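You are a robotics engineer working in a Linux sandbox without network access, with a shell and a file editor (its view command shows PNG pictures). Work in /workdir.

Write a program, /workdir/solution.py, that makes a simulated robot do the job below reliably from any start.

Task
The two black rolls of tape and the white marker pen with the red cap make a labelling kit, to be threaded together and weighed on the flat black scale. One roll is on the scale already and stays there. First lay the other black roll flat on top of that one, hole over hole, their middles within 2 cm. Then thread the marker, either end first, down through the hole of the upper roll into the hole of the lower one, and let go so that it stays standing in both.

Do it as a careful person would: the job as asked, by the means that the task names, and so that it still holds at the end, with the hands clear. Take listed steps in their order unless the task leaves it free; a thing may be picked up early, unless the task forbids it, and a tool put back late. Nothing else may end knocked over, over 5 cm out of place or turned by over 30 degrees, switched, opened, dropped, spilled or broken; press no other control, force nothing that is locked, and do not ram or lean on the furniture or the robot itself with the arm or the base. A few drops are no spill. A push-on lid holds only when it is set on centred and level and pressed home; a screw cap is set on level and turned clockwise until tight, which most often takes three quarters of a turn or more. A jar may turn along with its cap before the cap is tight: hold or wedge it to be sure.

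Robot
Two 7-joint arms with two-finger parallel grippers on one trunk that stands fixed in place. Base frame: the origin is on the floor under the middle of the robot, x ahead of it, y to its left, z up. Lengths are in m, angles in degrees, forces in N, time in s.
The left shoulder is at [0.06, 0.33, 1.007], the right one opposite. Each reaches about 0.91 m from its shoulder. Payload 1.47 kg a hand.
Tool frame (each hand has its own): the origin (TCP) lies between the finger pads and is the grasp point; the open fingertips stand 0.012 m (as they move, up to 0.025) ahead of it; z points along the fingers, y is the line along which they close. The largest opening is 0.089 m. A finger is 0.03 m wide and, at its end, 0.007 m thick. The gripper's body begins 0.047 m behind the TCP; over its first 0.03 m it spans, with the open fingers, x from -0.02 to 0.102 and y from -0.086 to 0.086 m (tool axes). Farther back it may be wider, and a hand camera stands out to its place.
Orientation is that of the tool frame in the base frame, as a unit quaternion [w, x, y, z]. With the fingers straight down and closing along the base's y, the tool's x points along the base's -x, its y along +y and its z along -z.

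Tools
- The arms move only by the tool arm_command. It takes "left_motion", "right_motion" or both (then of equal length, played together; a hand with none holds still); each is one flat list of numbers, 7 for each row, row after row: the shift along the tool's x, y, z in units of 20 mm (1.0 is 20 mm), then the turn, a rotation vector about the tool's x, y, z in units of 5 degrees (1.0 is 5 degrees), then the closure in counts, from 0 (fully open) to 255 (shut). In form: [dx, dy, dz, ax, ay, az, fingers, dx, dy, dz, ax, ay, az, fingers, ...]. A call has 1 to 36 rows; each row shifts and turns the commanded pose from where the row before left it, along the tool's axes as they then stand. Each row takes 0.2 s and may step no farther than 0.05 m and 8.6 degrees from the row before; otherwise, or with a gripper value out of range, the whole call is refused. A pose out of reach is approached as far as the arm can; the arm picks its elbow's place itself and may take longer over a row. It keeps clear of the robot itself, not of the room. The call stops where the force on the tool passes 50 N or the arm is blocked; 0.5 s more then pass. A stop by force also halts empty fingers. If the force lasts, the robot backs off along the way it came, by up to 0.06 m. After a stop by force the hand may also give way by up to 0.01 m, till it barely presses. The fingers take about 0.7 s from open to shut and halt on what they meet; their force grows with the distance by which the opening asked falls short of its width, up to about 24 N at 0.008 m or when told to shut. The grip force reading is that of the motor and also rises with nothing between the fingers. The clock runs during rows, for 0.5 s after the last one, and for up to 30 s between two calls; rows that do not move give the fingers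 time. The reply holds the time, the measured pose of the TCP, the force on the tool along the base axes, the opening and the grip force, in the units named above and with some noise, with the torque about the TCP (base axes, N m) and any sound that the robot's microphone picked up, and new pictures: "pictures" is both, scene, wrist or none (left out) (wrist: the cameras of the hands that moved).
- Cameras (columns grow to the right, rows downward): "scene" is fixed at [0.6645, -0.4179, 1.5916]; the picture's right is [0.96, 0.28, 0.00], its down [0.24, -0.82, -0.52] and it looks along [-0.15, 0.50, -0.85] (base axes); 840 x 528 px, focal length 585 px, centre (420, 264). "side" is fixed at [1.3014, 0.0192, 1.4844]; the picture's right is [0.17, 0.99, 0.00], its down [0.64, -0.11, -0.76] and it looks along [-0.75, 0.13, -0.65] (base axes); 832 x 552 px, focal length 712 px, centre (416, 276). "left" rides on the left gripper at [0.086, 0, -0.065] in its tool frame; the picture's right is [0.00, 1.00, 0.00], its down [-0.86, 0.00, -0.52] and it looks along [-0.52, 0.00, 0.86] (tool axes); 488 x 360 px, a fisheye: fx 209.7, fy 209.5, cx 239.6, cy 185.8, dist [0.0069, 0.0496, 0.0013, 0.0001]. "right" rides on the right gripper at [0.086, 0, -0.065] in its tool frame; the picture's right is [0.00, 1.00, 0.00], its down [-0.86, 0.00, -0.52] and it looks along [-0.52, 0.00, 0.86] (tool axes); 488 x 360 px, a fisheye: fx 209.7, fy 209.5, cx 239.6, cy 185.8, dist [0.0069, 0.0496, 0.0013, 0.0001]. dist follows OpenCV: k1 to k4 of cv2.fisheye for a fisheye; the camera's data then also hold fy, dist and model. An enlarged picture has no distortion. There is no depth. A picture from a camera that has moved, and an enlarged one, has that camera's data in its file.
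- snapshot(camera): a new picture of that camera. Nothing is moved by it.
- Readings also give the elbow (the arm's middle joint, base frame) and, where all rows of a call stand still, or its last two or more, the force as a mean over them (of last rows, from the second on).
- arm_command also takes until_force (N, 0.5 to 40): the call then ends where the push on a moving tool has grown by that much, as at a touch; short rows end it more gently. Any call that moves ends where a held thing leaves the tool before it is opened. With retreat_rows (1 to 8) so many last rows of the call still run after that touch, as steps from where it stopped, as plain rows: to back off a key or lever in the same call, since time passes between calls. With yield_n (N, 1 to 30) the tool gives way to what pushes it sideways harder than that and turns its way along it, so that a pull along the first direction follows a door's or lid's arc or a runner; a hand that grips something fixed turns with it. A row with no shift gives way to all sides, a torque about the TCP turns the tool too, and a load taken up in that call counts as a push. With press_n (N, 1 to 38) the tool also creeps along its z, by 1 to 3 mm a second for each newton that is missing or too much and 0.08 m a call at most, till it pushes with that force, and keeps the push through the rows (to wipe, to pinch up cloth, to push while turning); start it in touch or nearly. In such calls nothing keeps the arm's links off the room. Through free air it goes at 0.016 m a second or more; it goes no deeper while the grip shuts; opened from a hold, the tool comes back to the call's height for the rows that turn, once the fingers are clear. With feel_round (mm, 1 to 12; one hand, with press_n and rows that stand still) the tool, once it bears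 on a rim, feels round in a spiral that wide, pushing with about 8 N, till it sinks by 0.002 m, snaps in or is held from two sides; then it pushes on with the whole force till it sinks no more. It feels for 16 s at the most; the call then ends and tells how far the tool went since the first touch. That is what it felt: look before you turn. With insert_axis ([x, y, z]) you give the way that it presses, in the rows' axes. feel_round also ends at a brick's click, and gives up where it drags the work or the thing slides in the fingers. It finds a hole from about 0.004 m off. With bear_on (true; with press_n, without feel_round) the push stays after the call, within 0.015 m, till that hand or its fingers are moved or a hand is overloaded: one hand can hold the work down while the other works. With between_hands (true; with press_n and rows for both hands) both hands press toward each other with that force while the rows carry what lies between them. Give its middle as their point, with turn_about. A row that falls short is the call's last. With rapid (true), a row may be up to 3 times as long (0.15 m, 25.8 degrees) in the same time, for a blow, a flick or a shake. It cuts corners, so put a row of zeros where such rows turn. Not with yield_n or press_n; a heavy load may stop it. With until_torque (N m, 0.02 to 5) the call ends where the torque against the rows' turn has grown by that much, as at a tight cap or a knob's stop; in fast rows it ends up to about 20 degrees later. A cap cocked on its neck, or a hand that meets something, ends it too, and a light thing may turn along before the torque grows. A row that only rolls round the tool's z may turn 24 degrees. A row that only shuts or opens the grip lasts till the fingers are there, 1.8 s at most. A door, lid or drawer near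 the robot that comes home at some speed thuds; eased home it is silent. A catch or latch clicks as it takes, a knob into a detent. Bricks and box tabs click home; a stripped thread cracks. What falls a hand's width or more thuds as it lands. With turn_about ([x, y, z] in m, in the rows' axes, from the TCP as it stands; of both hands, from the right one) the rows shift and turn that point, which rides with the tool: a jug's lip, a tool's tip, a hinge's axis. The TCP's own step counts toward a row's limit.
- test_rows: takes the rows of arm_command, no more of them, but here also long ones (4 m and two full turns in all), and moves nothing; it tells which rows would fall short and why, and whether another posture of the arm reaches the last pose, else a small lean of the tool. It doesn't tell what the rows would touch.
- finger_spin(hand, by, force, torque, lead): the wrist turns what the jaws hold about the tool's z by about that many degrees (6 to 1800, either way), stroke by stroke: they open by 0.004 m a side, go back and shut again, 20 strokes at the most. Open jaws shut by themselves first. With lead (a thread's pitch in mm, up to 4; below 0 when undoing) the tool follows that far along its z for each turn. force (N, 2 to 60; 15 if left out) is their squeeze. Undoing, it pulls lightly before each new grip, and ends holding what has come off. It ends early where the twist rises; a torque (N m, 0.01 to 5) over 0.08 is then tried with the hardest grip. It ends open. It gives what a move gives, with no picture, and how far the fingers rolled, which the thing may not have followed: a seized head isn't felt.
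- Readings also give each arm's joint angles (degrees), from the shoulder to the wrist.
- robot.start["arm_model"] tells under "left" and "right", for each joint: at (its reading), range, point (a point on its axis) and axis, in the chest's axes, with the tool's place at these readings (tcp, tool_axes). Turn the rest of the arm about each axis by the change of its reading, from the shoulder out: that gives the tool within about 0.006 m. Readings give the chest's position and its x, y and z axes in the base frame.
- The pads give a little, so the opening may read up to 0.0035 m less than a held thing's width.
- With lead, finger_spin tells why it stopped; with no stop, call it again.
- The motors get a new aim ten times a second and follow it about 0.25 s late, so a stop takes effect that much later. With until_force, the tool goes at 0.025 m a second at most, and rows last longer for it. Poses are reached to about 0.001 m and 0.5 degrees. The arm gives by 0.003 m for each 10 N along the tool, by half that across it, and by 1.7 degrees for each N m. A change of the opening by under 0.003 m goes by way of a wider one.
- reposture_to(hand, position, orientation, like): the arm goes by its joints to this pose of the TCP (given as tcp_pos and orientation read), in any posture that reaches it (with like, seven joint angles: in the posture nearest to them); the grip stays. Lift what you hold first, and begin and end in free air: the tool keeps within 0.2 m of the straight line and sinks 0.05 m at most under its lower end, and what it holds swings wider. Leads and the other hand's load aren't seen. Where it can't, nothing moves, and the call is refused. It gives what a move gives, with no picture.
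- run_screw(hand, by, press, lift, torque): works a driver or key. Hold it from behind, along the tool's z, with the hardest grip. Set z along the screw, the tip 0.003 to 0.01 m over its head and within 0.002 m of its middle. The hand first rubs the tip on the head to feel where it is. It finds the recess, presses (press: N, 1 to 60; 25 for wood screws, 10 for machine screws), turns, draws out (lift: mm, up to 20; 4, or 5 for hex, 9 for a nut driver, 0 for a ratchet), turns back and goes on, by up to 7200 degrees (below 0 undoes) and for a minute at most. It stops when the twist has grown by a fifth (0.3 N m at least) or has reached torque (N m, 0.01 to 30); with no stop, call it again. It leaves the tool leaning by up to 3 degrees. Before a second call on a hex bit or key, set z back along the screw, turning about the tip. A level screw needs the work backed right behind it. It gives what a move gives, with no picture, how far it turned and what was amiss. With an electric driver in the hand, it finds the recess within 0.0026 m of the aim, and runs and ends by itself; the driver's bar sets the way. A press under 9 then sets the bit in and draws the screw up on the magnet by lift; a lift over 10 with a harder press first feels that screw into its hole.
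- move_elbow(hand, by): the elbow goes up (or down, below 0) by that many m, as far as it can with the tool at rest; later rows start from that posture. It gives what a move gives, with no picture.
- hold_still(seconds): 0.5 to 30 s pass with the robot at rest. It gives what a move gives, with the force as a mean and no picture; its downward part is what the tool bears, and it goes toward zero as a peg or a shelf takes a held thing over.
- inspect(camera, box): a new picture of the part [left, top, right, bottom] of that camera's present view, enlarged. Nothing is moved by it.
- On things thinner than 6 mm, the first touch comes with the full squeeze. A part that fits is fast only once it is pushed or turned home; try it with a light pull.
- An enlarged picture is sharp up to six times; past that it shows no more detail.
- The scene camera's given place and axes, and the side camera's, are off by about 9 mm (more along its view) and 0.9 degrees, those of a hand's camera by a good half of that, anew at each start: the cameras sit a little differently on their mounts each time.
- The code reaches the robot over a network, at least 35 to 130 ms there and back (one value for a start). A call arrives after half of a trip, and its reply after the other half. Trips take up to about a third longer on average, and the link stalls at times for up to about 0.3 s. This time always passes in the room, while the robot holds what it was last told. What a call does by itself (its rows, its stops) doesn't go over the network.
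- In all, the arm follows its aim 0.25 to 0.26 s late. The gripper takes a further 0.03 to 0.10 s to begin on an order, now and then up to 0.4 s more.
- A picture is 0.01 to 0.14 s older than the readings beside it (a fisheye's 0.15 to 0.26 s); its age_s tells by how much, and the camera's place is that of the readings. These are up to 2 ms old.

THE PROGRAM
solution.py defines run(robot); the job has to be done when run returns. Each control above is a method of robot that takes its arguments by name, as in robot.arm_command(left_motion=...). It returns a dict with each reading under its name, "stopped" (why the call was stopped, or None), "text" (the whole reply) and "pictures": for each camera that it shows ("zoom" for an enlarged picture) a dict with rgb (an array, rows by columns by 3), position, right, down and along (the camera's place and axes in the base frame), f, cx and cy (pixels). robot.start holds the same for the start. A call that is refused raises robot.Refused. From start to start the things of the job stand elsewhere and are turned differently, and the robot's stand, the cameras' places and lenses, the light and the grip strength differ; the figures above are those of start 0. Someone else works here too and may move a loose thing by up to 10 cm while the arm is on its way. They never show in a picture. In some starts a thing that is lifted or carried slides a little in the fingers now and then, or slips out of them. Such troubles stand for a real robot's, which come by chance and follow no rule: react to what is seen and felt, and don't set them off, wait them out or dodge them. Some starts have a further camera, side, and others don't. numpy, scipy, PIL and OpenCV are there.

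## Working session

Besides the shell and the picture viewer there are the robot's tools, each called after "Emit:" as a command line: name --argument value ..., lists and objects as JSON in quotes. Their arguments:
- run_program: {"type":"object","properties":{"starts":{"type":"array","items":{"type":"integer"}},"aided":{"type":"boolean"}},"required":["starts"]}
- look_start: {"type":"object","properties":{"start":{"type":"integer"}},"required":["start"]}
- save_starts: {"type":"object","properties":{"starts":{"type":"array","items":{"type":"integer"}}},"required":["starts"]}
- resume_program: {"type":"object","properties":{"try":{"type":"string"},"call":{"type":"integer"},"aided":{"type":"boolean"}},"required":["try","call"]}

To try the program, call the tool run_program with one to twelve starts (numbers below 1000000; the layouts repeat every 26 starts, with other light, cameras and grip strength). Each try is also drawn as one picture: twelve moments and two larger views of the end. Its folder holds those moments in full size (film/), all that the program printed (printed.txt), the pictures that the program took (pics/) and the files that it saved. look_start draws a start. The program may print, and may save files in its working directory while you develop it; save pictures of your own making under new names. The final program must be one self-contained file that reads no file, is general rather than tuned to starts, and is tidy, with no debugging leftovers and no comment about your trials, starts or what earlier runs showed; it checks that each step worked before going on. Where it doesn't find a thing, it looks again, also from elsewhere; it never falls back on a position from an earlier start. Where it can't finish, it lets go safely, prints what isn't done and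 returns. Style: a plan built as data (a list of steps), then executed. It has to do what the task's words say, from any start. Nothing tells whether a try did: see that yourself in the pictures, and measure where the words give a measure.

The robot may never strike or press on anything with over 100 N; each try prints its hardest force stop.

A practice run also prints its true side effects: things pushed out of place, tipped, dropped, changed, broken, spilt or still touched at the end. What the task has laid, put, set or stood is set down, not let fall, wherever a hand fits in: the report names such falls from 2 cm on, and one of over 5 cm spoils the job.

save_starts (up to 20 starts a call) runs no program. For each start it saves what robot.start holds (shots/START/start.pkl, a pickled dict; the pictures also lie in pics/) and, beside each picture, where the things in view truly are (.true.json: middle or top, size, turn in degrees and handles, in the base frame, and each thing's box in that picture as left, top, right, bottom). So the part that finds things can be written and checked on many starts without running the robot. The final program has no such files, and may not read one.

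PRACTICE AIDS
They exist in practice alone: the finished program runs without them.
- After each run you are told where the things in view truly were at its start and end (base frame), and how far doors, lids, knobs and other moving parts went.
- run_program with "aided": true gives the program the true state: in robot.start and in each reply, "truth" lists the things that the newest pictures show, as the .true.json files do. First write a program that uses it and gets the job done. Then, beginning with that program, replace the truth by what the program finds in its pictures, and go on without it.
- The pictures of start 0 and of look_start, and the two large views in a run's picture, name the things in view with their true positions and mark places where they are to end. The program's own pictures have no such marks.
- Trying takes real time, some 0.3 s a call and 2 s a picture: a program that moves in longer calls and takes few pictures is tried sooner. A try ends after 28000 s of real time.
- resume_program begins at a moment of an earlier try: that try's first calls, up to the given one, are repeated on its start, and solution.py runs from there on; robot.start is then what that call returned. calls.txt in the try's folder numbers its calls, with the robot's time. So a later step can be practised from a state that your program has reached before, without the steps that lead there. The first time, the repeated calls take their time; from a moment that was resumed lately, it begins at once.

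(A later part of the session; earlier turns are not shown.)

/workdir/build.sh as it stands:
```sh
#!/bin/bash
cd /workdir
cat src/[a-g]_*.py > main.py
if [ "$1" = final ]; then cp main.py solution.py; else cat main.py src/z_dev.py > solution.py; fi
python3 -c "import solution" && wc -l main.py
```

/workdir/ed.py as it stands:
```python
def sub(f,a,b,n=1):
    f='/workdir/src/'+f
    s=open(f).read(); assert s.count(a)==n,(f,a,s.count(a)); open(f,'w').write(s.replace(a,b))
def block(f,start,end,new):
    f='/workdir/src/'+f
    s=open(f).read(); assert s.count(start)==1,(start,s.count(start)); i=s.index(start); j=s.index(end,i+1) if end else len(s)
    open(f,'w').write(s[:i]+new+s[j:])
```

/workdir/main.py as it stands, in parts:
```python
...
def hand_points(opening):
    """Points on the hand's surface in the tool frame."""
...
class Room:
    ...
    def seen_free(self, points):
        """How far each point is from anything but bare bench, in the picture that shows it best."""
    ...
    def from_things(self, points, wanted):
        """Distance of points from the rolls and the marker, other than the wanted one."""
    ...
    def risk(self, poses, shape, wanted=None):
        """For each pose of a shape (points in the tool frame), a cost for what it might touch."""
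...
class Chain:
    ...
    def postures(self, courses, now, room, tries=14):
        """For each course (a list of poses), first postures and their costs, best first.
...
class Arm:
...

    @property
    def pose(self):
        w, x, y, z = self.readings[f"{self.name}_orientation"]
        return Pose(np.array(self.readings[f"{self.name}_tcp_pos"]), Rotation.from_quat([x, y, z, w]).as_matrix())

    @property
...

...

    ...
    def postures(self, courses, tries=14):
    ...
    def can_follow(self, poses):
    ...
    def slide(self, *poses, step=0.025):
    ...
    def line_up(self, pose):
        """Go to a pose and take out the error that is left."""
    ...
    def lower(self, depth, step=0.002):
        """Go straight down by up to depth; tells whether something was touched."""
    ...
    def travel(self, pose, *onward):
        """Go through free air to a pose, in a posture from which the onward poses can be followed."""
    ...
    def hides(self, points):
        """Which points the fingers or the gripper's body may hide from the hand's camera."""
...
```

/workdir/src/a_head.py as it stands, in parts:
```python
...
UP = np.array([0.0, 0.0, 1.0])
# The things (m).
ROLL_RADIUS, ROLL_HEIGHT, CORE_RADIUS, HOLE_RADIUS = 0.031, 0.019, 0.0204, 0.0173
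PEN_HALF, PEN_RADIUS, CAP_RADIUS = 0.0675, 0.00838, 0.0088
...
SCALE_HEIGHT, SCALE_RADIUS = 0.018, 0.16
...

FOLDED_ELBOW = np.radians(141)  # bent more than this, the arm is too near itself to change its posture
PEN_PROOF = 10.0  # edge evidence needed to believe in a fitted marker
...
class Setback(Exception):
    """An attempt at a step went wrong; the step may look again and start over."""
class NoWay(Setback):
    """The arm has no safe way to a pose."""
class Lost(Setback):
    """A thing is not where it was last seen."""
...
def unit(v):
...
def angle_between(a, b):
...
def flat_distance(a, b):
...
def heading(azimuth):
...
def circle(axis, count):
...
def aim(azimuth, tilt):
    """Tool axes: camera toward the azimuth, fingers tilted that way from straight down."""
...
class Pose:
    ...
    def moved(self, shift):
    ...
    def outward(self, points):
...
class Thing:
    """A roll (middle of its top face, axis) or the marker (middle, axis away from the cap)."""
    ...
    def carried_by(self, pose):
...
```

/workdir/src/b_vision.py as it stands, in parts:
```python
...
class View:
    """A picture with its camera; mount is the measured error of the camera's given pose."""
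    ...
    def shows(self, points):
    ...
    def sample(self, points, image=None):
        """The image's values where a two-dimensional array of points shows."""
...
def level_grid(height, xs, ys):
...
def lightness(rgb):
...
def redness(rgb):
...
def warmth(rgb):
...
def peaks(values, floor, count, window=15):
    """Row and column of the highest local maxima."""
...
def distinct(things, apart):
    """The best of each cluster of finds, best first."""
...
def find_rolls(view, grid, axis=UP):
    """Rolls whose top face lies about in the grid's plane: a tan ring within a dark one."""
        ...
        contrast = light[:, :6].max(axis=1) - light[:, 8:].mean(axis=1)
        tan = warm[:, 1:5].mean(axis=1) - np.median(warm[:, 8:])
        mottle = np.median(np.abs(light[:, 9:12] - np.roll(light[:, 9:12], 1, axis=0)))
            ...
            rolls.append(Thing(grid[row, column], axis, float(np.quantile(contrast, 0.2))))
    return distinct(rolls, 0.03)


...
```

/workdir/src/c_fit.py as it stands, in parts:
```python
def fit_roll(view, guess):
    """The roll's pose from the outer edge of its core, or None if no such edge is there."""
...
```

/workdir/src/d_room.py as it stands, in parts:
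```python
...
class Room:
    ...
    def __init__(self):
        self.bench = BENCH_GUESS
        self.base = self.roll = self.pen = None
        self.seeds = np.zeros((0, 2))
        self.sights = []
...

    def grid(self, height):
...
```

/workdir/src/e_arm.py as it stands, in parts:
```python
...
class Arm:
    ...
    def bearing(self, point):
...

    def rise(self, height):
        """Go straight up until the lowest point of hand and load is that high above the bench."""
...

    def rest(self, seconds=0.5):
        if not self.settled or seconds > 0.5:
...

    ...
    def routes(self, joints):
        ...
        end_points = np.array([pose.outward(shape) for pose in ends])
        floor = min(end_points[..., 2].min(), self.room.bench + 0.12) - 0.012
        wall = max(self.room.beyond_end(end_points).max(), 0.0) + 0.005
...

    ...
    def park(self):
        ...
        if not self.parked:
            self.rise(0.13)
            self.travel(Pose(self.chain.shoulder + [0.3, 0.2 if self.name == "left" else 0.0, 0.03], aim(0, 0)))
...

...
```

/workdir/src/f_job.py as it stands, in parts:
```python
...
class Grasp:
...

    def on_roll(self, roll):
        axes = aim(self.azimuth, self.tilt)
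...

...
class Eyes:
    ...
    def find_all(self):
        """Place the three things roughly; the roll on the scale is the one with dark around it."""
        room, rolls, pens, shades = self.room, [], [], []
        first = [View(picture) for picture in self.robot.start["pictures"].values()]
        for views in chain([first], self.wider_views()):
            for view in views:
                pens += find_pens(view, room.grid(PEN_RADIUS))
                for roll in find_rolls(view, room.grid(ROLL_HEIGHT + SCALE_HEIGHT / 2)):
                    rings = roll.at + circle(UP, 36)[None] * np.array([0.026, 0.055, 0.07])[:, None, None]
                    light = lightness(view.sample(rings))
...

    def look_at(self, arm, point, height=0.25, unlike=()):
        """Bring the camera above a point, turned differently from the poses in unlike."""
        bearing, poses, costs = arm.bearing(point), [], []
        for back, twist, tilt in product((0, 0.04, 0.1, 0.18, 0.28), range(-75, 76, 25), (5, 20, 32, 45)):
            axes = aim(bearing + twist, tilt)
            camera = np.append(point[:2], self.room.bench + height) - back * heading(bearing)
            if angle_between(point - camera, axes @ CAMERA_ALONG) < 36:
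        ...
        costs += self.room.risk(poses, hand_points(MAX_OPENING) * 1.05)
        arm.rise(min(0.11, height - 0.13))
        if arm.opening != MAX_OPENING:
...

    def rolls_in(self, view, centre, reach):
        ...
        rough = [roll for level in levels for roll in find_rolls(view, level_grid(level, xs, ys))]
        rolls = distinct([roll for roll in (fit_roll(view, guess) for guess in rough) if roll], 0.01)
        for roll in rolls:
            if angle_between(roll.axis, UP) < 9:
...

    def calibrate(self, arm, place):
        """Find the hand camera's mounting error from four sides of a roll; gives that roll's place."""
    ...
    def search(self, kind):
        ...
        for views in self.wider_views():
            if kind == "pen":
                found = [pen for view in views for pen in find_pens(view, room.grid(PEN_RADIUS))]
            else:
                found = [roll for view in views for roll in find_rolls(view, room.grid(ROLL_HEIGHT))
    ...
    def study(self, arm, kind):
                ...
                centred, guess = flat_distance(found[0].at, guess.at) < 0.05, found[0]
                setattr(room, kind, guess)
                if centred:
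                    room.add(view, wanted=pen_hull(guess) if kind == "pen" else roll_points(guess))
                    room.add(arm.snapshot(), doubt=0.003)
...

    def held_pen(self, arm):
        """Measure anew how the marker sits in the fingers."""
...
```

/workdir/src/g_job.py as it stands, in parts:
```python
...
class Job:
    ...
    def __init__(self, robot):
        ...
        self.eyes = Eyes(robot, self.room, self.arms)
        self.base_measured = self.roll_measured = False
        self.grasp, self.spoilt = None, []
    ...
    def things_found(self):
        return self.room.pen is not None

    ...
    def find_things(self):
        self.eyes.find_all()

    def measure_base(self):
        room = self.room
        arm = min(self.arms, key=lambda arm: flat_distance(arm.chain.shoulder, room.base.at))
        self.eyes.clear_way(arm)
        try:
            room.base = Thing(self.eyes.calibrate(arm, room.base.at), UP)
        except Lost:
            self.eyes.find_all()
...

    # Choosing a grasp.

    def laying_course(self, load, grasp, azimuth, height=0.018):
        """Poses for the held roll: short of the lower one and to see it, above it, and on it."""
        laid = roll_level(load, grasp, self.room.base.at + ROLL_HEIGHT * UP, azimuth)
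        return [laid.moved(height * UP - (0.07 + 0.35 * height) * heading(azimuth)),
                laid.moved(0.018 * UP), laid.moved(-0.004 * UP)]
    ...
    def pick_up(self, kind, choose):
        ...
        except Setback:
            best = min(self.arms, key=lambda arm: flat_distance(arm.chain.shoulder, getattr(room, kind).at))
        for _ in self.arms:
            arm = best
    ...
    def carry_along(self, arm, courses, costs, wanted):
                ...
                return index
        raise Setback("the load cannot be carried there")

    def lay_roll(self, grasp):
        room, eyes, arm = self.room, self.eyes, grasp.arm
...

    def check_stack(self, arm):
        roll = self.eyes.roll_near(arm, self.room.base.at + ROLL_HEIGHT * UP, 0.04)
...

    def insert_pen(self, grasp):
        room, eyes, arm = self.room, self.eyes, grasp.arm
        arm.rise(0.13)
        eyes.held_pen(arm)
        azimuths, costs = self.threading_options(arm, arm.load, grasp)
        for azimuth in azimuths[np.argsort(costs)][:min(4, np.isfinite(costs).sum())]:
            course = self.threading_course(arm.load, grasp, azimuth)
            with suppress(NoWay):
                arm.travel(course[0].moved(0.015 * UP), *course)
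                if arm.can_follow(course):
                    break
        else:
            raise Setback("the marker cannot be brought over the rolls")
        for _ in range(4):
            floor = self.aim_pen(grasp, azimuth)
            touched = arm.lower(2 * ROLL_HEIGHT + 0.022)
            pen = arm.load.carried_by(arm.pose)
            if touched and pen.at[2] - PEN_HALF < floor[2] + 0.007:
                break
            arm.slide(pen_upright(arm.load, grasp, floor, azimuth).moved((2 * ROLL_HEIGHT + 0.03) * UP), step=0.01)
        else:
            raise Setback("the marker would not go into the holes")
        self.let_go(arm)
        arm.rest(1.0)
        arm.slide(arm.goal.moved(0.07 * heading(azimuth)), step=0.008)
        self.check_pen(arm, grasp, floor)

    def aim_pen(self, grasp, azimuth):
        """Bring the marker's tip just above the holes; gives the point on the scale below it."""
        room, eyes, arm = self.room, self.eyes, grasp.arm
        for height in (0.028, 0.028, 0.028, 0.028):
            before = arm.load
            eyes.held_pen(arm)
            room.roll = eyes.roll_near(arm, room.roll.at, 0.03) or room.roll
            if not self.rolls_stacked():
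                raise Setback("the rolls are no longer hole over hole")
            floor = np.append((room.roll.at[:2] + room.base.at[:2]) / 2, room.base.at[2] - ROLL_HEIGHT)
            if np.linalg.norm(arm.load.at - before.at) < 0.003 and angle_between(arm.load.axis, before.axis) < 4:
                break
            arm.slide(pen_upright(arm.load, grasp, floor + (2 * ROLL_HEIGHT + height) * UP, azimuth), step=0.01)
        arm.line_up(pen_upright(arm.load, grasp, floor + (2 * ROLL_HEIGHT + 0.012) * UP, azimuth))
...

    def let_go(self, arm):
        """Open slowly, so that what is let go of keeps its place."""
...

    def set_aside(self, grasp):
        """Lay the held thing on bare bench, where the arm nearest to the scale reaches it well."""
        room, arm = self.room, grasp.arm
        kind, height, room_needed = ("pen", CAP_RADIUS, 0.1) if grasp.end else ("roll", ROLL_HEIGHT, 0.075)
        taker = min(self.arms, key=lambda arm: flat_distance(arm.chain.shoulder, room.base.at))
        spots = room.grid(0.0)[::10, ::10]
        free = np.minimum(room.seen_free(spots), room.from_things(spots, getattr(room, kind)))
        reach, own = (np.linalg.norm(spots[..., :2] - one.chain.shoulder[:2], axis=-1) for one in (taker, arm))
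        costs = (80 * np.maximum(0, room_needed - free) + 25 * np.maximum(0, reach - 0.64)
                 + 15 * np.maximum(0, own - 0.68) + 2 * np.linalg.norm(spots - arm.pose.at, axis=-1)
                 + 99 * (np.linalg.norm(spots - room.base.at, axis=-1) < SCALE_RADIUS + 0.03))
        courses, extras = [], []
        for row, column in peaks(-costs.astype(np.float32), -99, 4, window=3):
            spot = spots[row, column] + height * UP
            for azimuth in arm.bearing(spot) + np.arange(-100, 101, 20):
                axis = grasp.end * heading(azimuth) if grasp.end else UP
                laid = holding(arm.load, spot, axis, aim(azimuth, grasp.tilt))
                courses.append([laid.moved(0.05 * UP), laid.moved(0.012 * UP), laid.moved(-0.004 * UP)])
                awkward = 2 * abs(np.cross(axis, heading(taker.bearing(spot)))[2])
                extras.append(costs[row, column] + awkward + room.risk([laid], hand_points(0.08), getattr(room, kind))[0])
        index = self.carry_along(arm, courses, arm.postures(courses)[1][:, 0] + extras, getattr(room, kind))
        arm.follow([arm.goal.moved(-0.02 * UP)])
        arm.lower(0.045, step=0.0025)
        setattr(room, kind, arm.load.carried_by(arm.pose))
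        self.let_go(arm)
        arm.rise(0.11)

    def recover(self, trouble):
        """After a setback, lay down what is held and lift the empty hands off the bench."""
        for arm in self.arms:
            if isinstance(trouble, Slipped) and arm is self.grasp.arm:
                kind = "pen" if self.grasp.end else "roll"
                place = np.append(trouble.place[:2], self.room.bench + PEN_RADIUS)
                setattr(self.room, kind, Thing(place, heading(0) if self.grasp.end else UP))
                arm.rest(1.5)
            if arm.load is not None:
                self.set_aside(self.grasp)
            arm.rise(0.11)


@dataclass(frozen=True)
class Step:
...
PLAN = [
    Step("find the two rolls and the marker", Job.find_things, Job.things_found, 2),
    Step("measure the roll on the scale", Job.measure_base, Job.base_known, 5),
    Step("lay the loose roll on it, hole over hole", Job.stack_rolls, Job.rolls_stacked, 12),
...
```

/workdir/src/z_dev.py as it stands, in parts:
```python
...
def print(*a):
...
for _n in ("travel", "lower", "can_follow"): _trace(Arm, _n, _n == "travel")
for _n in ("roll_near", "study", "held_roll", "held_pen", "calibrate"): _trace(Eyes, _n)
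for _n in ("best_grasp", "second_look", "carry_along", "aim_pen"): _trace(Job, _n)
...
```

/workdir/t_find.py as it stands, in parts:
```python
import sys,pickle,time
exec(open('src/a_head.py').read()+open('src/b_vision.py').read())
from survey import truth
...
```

View /workdir/tmp/m.png

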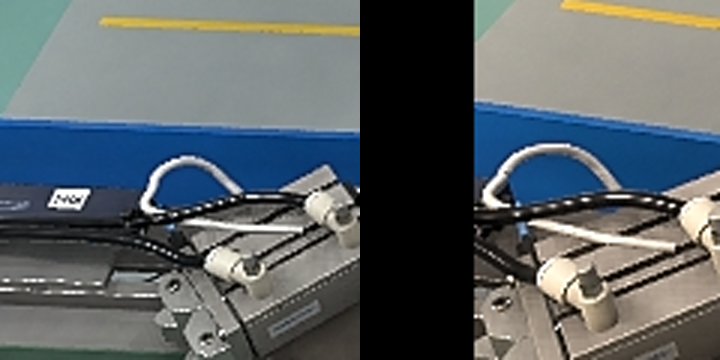

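```bash
cd /workdir && python3 - <<'E'
from ed import *
sub('a_head.py','ROLL_RADIUS, ROLL_HEIGHT, CORE_RADIUS, HOLE_RADIUS = 0.031, 0.019, 0.0204, 0.0173','ROLL_RADIUS, ROLL_HEIGHT, CORE_RADIUS = 0.031, 0.019, 0.0204')
block('b_vision.py','        tan = warm[:, 1:5]','    return distinct(rolls, 0.03)','''        tape_hue = np.median(warm[:, 8:])
        tan = warm[:, 1:5].mean(axis=1) - tape_hue
        mottle = np.median(np.abs(light[:, 9:12] - np.roll(light[:, 9:12], 1, axis=0)))
        if (view.shows(points).mean() > 0.9 and abs(tape_hue) < 0.3 and mottle < 0.12
                and np.quantile(tan, 0.25) > 0.035 and np.median(redness(rgb[:, 1:5])) < 0.25
                and np.quantile(contrast, 0.2) > 0.25):
            rolls.append(Thing(grid[row, column], axis, float(np.quantile(contrast, 0.2))))
''')

# room: travel height
sub('a_head.py','FOLDED_ELBOW =','''TRAVEL_HEIGHT, OVER_PEN_HEIGHT = 0.11, 0.18  # above the bench, before and after the marker stands
FOLDED_ELBOW =''')
sub('d_room.py','''        self.base = self.roll = self.pen = None
''','''        self.headroom = TRAVEL_HEIGHT
        self.base = self.roll = self.pen = None
''')
block('e_arm.py','    def rise(self, height):','    def rest(','''    def rise(self, extra=0.0):
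        """Go straight up until the lowest point of hand and load is clear of what stands on the bench."""
        lack = self.room.bench + self.room.headroom + extra - self.goal.outward(self.shape)[:, 2].min()
        if lack > 0.003:
            self.follow([self.goal.moved(min(lack, 0.01) * UP), self.goal.moved(lack * UP)], 0.018)

''')
sub('e_arm.py','self.room.bench + 0.12) - 0.012','self.room.bench + self.room.headroom + 0.01) - 0.012')
sub('e_arm.py','self.rise(0.13)','self.rise(0.02)')

# eyes
block('f_job.py','''        room, rolls, pens, shades = self.room, [], [], []''','''        for views in chain([first]''','''        room, rolls, pens, shades = self.room, [], [], []
        if room.base is None:
            first = [View(picture) for picture in self.robot.start["pictures"].values()]
        else:
            self.clear_way(None)
            first = self.fixed_views()
''')
sub('f_job.py','''        bearing, poses, costs = arm.bearing(point), [], []
''','''        bearing, poses, costs = arm.bearing(point), [], []
        height += self.room.headroom - TRAVEL_HEIGHT
''')
sub('f_job.py','arm.rise(min(0.11, height - 0.13))','arm.rise(min(0.0, height - 0.13 - self.room.headroom))')
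sub('f_job.py','''        rolls = distinct([roll for roll in (fit_roll(view, guess) for guess in rough) if roll], 0.01)
''','''        rolls = distinct([roll for roll in (fit_roll(view, guess) for guess in rough or [Thing(centre, UP)])
                          if roll], 0.01)
''')
sub('f_job.py','''    def calibrate(self, arm, place):''','''    def base_near(self, arm):
        """The roll on the scale, sought where it was and then farther around, or None."""
        place = self.room.base.at
        for reach in (0.06, 0.15):
            for roll in self.rolls_in(arm.zoom(place, reach), place, reach):
                if abs(roll.at[2] - place[2]) < 0.009 and flat_distance(roll.at, self.room.roll.at) > 0.01:
                    return roll
        return None

    def calibrate(self, arm, place):''')
sub('f_job.py','''                setattr(room, kind, guess)
                if centred:''','''                setattr(room, kind, guess)
                room.headroom = TRAVEL_HEIGHT if kind == "pen" else room.headroom
                if centred:''')
E
grep -n "rise(" src/*.py
```

```text
src/e_arm.py:187:    def rise(self, extra=0.0):
src/e_arm.py:260:            self.rise(0.02)
src/f_job.py:124:        arm.rise(min(0.0, height - 0.13 - self.room.headroom))
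src/g_job.py:222:        arm.rise(0.11)
src/g_job.py:256:        arm.rise(0.11)
src/g_job.py:267:        arm.rise(0.13)
src/g_job.py:321:        arm.rise(0.16)
src/g_job.py:354:        arm.rise(0.11)
src/g_job.py:366:            arm.rise(0.11)
```

```bash
cd /workdir && python3 - <<'E'
from ed import *
sub('f_job.py',''' < 0.009 and flat_distance(roll.at, self.room.roll.at) > 0.01:''',''' < 0.009:''')
sub('f_job.py','''        height += self.room.headroom - TRAVEL_HEIGHT
''','''        level = self.room.bench + height + self.room.headroom - TRAVEL_HEIGHT
''')
sub('f_job.py','np.append(point[:2], self.room.bench + height)','np.append(point[:2], level)')
sub('f_job.py','arm.rise(min(0.0, height - 0.13 - self.room.headroom))','arm.rise(min(0.0, height - 0.24))')
sub('f_job.py','''                room.headroom = TRAVEL_HEIGHT if kind == "pen" else room.headroom
''','''                if kind == "pen":
                    room.headroom = TRAVEL_HEIGHT
''')

g='g_job.py'
sub(g,'self.base_measured = self.roll_measured = False','self.located = self.base_measured = self.roll_measured = False')
sub(g,'return self.room.pen is not None','return self.located')
sub(g,'''        self.eyes.find_all()

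    def measure_base''','''        self.eyes.find_all()
        self.located = True

    def measure_base''')
block(g,'''        try:
            room.base = Thing(self.eyes.calibrate''','''        lift = ''','''        try:
            place = self.eyes.calibrate(arm, room.base.at)
            if flat_distance(place, room.roll.at) < flat_distance(place, room.base.at):
                raise Lost("only the loose roll is in sight")
        except Lost:
            self.located = False
            raise
        room.base = Thing(place, UP)
''')
sub(g,'''        arm.rise(0.11)
        for index in order[:4]:''','''        arm.rise()
        for index in order[:4]:''')
sub(g,'raise Setback("the load cannot be carried there")','raise NoWay("the load cannot be carried there")')
block(g,'    def lay_roll(self, grasp):','    def check_stack','''    def bring_roll(self, grasp):
        """Carry the roll up to the lower one and measure that anew; gives the hand's azimuth."""
        room, eyes, arm = self.room, self.eyes, grasp.arm
        for _ in range(3):
            eyes.held_roll(arm)
            options = list(product(arm.bearing(room.base.at) + np.arange(-100, 101, 20), (0.018, 0.05, 0.085)))
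            courses = [self.laying_course(arm.load, grasp, *option) for option in options]
            costs = arm.postures(courses)[1][:, 0] + [10 * height for _, height in options]
            azimuth = options[self.carry_along(arm, courses, costs, room.roll)][0]
            base = eyes.base_near(arm)
            if base is None:
                break
            shift, room.base = flat_distance(base.at, room.base.at), Thing(base.at, UP)
            if shift < 0.02:
                return azimuth
        self.base_measured = False
        raise Setback("the roll on the scale is not where it was")

    def lay_roll(self, grasp):
        room, eyes, arm = self.room, self.eyes, grasp.arm
        for _ in range(4):
            azimuth = self.bring_roll(grasp)
            top = room.base.at + ROLL_HEIGHT * UP
            arm.slide(roll_level(arm.load, grasp, top + 0.014 * UP, azimuth), step=0.015)
            eyes.held_roll(arm)
            arm.line_up(roll_level(arm.load, grasp, top + 0.008 * UP, azimuth))
            touched = arm.lower(0.018, step=0.0015)
            roll = eyes.held_roll(arm)
            if touched and flat_distance(roll.at, top) < 0.003 and abs(roll.at[2] - top[2]) < 0.004:
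                break
            arm.slide(arm.goal.moved(0.025 * UP), step=0.008)
        else:
            raise Setback("the roll would not settle on the other one")
        room.roll = roll
        self.let_go(arm)
        arm.rise()
        self.check_stack(arm)

''')
block(g,'    def insert_pen(self, grasp):','    def let_go','''    def insert_pen(self, grasp):
        arm = grasp.arm
        azimuth = self.bring_pen(grasp)
        with suppress(Slipped):
            self.lower_pen(grasp, azimuth)
        self.room.headroom = OVER_PEN_HEIGHT
        self.let_go(arm)
        arm.rest(1.0)
        arm.slide(arm.goal.moved(0.07 * heading(azimuth)), step=0.008)
        self.check_pen(grasp)

    def bring_pen(self, grasp):
        """Carry the marker, upright, to above the rolls; gives the hand's azimuth."""
        arm = grasp.arm
        arm.rise(0.02)
        self.eyes.held_pen(arm)
        azimuths, costs = self.threading_options(arm, arm.load, grasp)
        for azimuth in azimuths[np.argsort(costs)][:min(4, np.isfinite(costs).sum())]:
            course = self.threading_course(arm.load, grasp, azimuth)
            with suppress(NoWay):
                arm.travel(course[0].moved(0.015 * UP), *course)
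                if arm.can_follow(course):
                    return azimuth
        raise NoWay("the marker cannot be brought over the rolls")

    def lower_pen(self, grasp, azimuth):
        """Lower the marker through the holes until it bears on the scale."""
        arm = grasp.arm
        for _ in range(4):
            self.aim_pen(grasp, azimuth)
            touched = arm.lower(2 * ROLL_HEIGHT + 0.022)
            if touched and arm.load.carried_by(arm.pose).at[2] - PEN_HALF < self.floor[2] + 0.007:
                return
            arm.slide(arm.goal.moved((self.over_holes(grasp, azimuth, 0.03).at[2] - arm.goal.at[2]) * UP), step=0.01)
        self.roll_measured = False
        raise Setback("the marker would not go into the holes")

    @property
    def floor(self):
        """The point on the scale below the middle of both holes."""
        roll, base = self.room.roll, self.room.base
        return np.append((roll.at[:2] + base.at[:2]) / 2, base.at[2] - ROLL_HEIGHT)

    def over_holes(self, grasp, azimuth, height):
        return pen_upright(grasp.arm.load, grasp, self.floor + (2 * ROLL_HEIGHT + height) * UP, azimuth)

    def aim_pen(self, grasp, azimuth):
        """Measure the marker and the upper roll until they keep still, and bring the tip just above the holes."""
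        arm = grasp.arm
        for _ in range(4):
            before = arm.load
            self.eyes.held_pen(arm)
            self.check_stack(arm)
            if not self.rolls_stacked():
                raise Setback("the rolls are no longer hole over hole")
            if np.linalg.norm(arm.load.at - before.at) < 0.003 and angle_between(arm.load.axis, before.axis) < 4:
                break
            arm.slide(self.over_holes(grasp, azimuth, 0.028), step=0.01)
        arm.line_up(self.over_holes(grasp, azimuth, 0.012))

    def check_pen(self, grasp):
        """See from beside the rolls, and if need be from higher up, whether the marker stands in them."""
        arm, floor = grasp.arm, self.floor
        pen = self.eyes.standing_pen(arm, floor, grasp.end)
        arm.rise()
        pen = pen or self.eyes.standing_pen(arm, floor, grasp.end)
        self.room.pen = pen or Thing(floor, heading(0))

''')
sub('f_job.py','''    def held_pen(self, arm):''','''    def standing_pen(self, arm, floor, end):
        """The marker as it stands or leans in the rolls above a point on the scale, or None."""
        view = arm.zoom(floor + PEN_HALF * UP, 0.095)

        def hidden(points):
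            return arm.hides(points) | (points[..., 2] < floor[2] + 2 * ROLL_HEIGHT + 0.004)

        guesses = [Thing(floor + ROLL_HEIGHT * UP + (PEN_HALF - ROLL_HEIGHT) * lean, -end * lean)
                   for lean in (UP, *unit(UP + 0.38 * circle(UP, 8)))]
        pen = max((fit_pen(view, guess, [0.002, 0.005, 0.005, 0.1, 0.1], hidden) for guess in guesses),
                  key=lambda pen: pen.score)
        return pen if pen.score > PEN_PROOF else None

    def held_pen(self, arm):''')
block(g,'    def set_aside(self, grasp):','    def recover','''    def set_aside(self, grasp):
        """Lay the held thing down on a free spot or, if there is no way to one, right below the hand."""
        room, arm = self.room, grasp.arm
        with suppress(NoWay):
            self.carry_along(arm, *self.free_spots(grasp), getattr(room, grasp.kind))
        arm.lower(arm.goal.outward(arm.shape)[:, 2].min() - room.bench + 0.015, step=0.0025)
        setattr(room, grasp.kind, arm.load.carried_by(arm.pose))
        self.let_go(arm)
        arm.rise()

    def free_spots(self, grasp):
        """Courses to bare bench that the arm nearest to the scale reaches well, and their costs."""
        room, arm, held = self.room, grasp.arm, getattr(self.room, grasp.kind)
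        height, room_needed = (CAP_RADIUS, 0.1) if grasp.end else (ROLL_HEIGHT, 0.075)
        taker = self.nearest_arm(room.base)
        spots = room.grid(0.0)[::10, ::10]
        free = np.minimum(room.seen_free(spots), room.from_things(spots, held))
        reach, own = (np.linalg.norm(spots[..., :2] - one.chain.shoulder[:2], axis=-1) for one in (taker, arm))
        costs = (80 * np.maximum(0, room_needed - free) + 25 * np.maximum(0, reach - 0.64)
                 + 15 * np.maximum(0, own - 0.68) + 2 * np.linalg.norm(spots - arm.pose.at, axis=-1)
                 + 99 * (np.linalg.norm(spots - room.base.at, axis=-1) < SCALE_RADIUS + 0.03))
        courses, extras = [], []
        for row, column in peaks(-costs.astype(np.float32), -np.inf, 4, window=3):
            spot = spots[row, column] + height * UP
            for azimuth in arm.bearing(spot) + np.arange(-100, 101, 20):
                axis = grasp.end * heading(azimuth) if grasp.end else UP
                laid = holding(arm.load, spot, axis, aim(azimuth, grasp.tilt))
                courses.append([laid.moved(0.05 * UP), laid.moved(0.012 * UP), laid.moved(-0.004 * UP)])
                awkward = 2 * abs(np.cross(axis, heading(taker.bearing(spot)))[2])
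                extras.append(costs[row, column] + awkward + room.risk([laid], hand_points(0.08), held)[0])
        return courses, arm.postures(courses)[1][:, 0] + extras

''')
block(g,'            if isinstance(trouble, Slipped) and arm','@dataclass(frozen','''            if isinstance(trouble, Slipped) and arm is self.grasp.arm:
                place = np.append(trouble.place[:2], self.room.bench + PEN_RADIUS)
                setattr(self.room, self.grasp.kind, Thing(place, heading(0) if self.grasp.end else UP))
                arm.rest(1.5)
            if arm.load is not None:
                self.set_aside(self.grasp)
            arm.rise()


''')
sub(g,'''        arm = min(self.arms, key=lambda arm: flat_distance(arm.chain.shoulder, room.base.at))
''','''        arm = self.nearest_arm(room.base)
''')
sub(g,'''            best = min(self.arms, key=lambda arm: flat_distance(arm.chain.shoulder, getattr(room, kind).at))
''','''            best = self.nearest_arm(getattr(room, kind))
''')
sub(g,'''    # Choosing a grasp.

''','''    # Choosing a grasp.

    def nearest_arm(self, thing):
        return min(self.arms, key=lambda arm: flat_distance(arm.chain.shoulder, thing.at))

''')
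sub(g,'Job.things_found, 2)','Job.things_found, 4)')
sub(g,'Job.base_known, 5)','Job.base_known, 6)')
sub('f_job.py','''    def on_roll(self, roll):''','''    @property
    def kind(self):
        return "pen" if self.end else "roll"

    def on_roll(self, roll):''')

# dev wrapper
sub('z_dev.py','("roll_near", "study", "held_roll", "held_pen", "calibrate")','("roll_near", "base_near", "standing_pen", "study", "held_roll", "held_pen", "calibrate")')
E
./build.sh && python3 t_find.py | grep -c "S.*L\|L.*S"; python3 t_find.py | grep FALSE; grep -n "rise(" src/*.py
```

```text
1592 main.py
33
 17  |sc S1.1(39) L1.0(14) P1.6(26,1) |si S1.2(5) FALSE-R0.64[ 0.88 -0.43] P2.1(15,0) |le P2.0(1,1) |ri S0.5(4) L0.5(24) P2.1(6,1) 1.4s
 23  |sc L1.2(9) S1.1(12) P2.0(12,3) |si L1.1(14) S1.1(20) FALSE-R0.49[ 0.87 -0.48] P1.9(12,3) |le L0.3(14) P1.7(12,0) |ri L0.4(12) P2.1(0,2) 1.2s
src/e_arm.py:187:    def rise(self, extra=0.0):
src/e_arm.py:260:            self.rise(0.02)
src/f_job.py:128:        arm.rise(min(0.0, height - 0.24))
src/g_job.py:229:        arm.rise()
src/g_job.py:272:        arm.rise()
src/g_job.py:295:        arm.rise(0.02)
src/g_job.py:345:        arm.rise()
src/g_job.py:363:        arm.rise()
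src/g_job.py:396:            arm.rise()
```

```bash
cd /workdir && python3 - <<'E'
import pickle, numpy as np, cv2, glob
exec(open('src/a_head.py').read()+open('src/b_vision.py').read())
from survey import truth
xs=np.arange(0.35,1.05,0.002); ys=np.arange(-0.7,0.7,0.002)
spokes = circle(UP, 24)[:, None] * np.linspace(0.016, 0.028, 13)[None, :, None]
T=[]
for s in range(33):
    st=pickle.load(open(f'shots/{s}/start.pkl','rb'))
    R=[np.array(t['centre']) for t in truth(s) if t['name']=='insulating tape']
    for c in st['pictures']:
        v=View(st['pictures'][c])
        for r in find_rolls(v,level_grid(0.748,xs,ys)):
            rgb=v.sample(r.at+spokes); w=warmth(rgb); l=lightness(rgb)
            f=[np.median(w[:,8:]),np.quantile(w[:,8:].mean(1),0.15),np.median(w[:,1:5]),np.quantile(w[:,1:5].mean(1),0.2),np.median(l[:,8:])]
            if min(flat_distance(r.at,x) for x in R)>0.06: print(s,c,r.at,np.round(f,2))
            else: T.append(f)
print(np.quantile(T,[0,0.02,0.5,0.98,1],axis=0).round(2))
E
```

```text
17 side [ 0.884 -0.428  0.748] [-0.28 -0.66 -0.04 -0.18  4.34]
23 side [ 0.868 -0.484  0.748] [-0.26 -0.62  0.   -0.27  4.41]
[[-0.08 -0.08  0.05  0.04  3.83]
 [-0.04 -0.05  0.06  0.06  3.99]
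 [ 0.01  0.01  0.11  0.11  4.37]
 [ 0.09  0.08  0.15  0.16  4.62]
 [ 0.13  0.12  0.18  0.18  4.73]]
```

```bash
cd /workdir && python3 - <<'E'
from ed import *
block('b_vision.py','        tape_hue = np.median','    return distinct(rolls, 0.03)','''        tan = np.quantile(warm[:, 1:5].mean(axis=1), 0.25) - max(np.median(warm[:, 8:]), -0.08)
        mottle = np.median(np.abs(light[:, 9:12] - np.roll(light[:, 9:12], 1, axis=0)))
        if (view.shows(points).mean() > 0.9 and tan > 0.035 and mottle < 0.12
                and np.median(redness(rgb[:, 1:5])) < 0.25 and np.quantile(contrast, 0.2) > 0.25):
            rolls.append(Thing(grid[row, column], axis, float(np.quantile(contrast, 0.2))))
''')
E
./build.sh; python3 t_find.py > tmp/tf.txt; grep -c "S.*L\|L.*S" tmp/tf.txt; grep -c FALSE tmp/tf.txt; python3 -m pyflakes main.py 2>&1 | head
```

```text
1590 main.py
33
0
python3.13: No module named pyflakes
```

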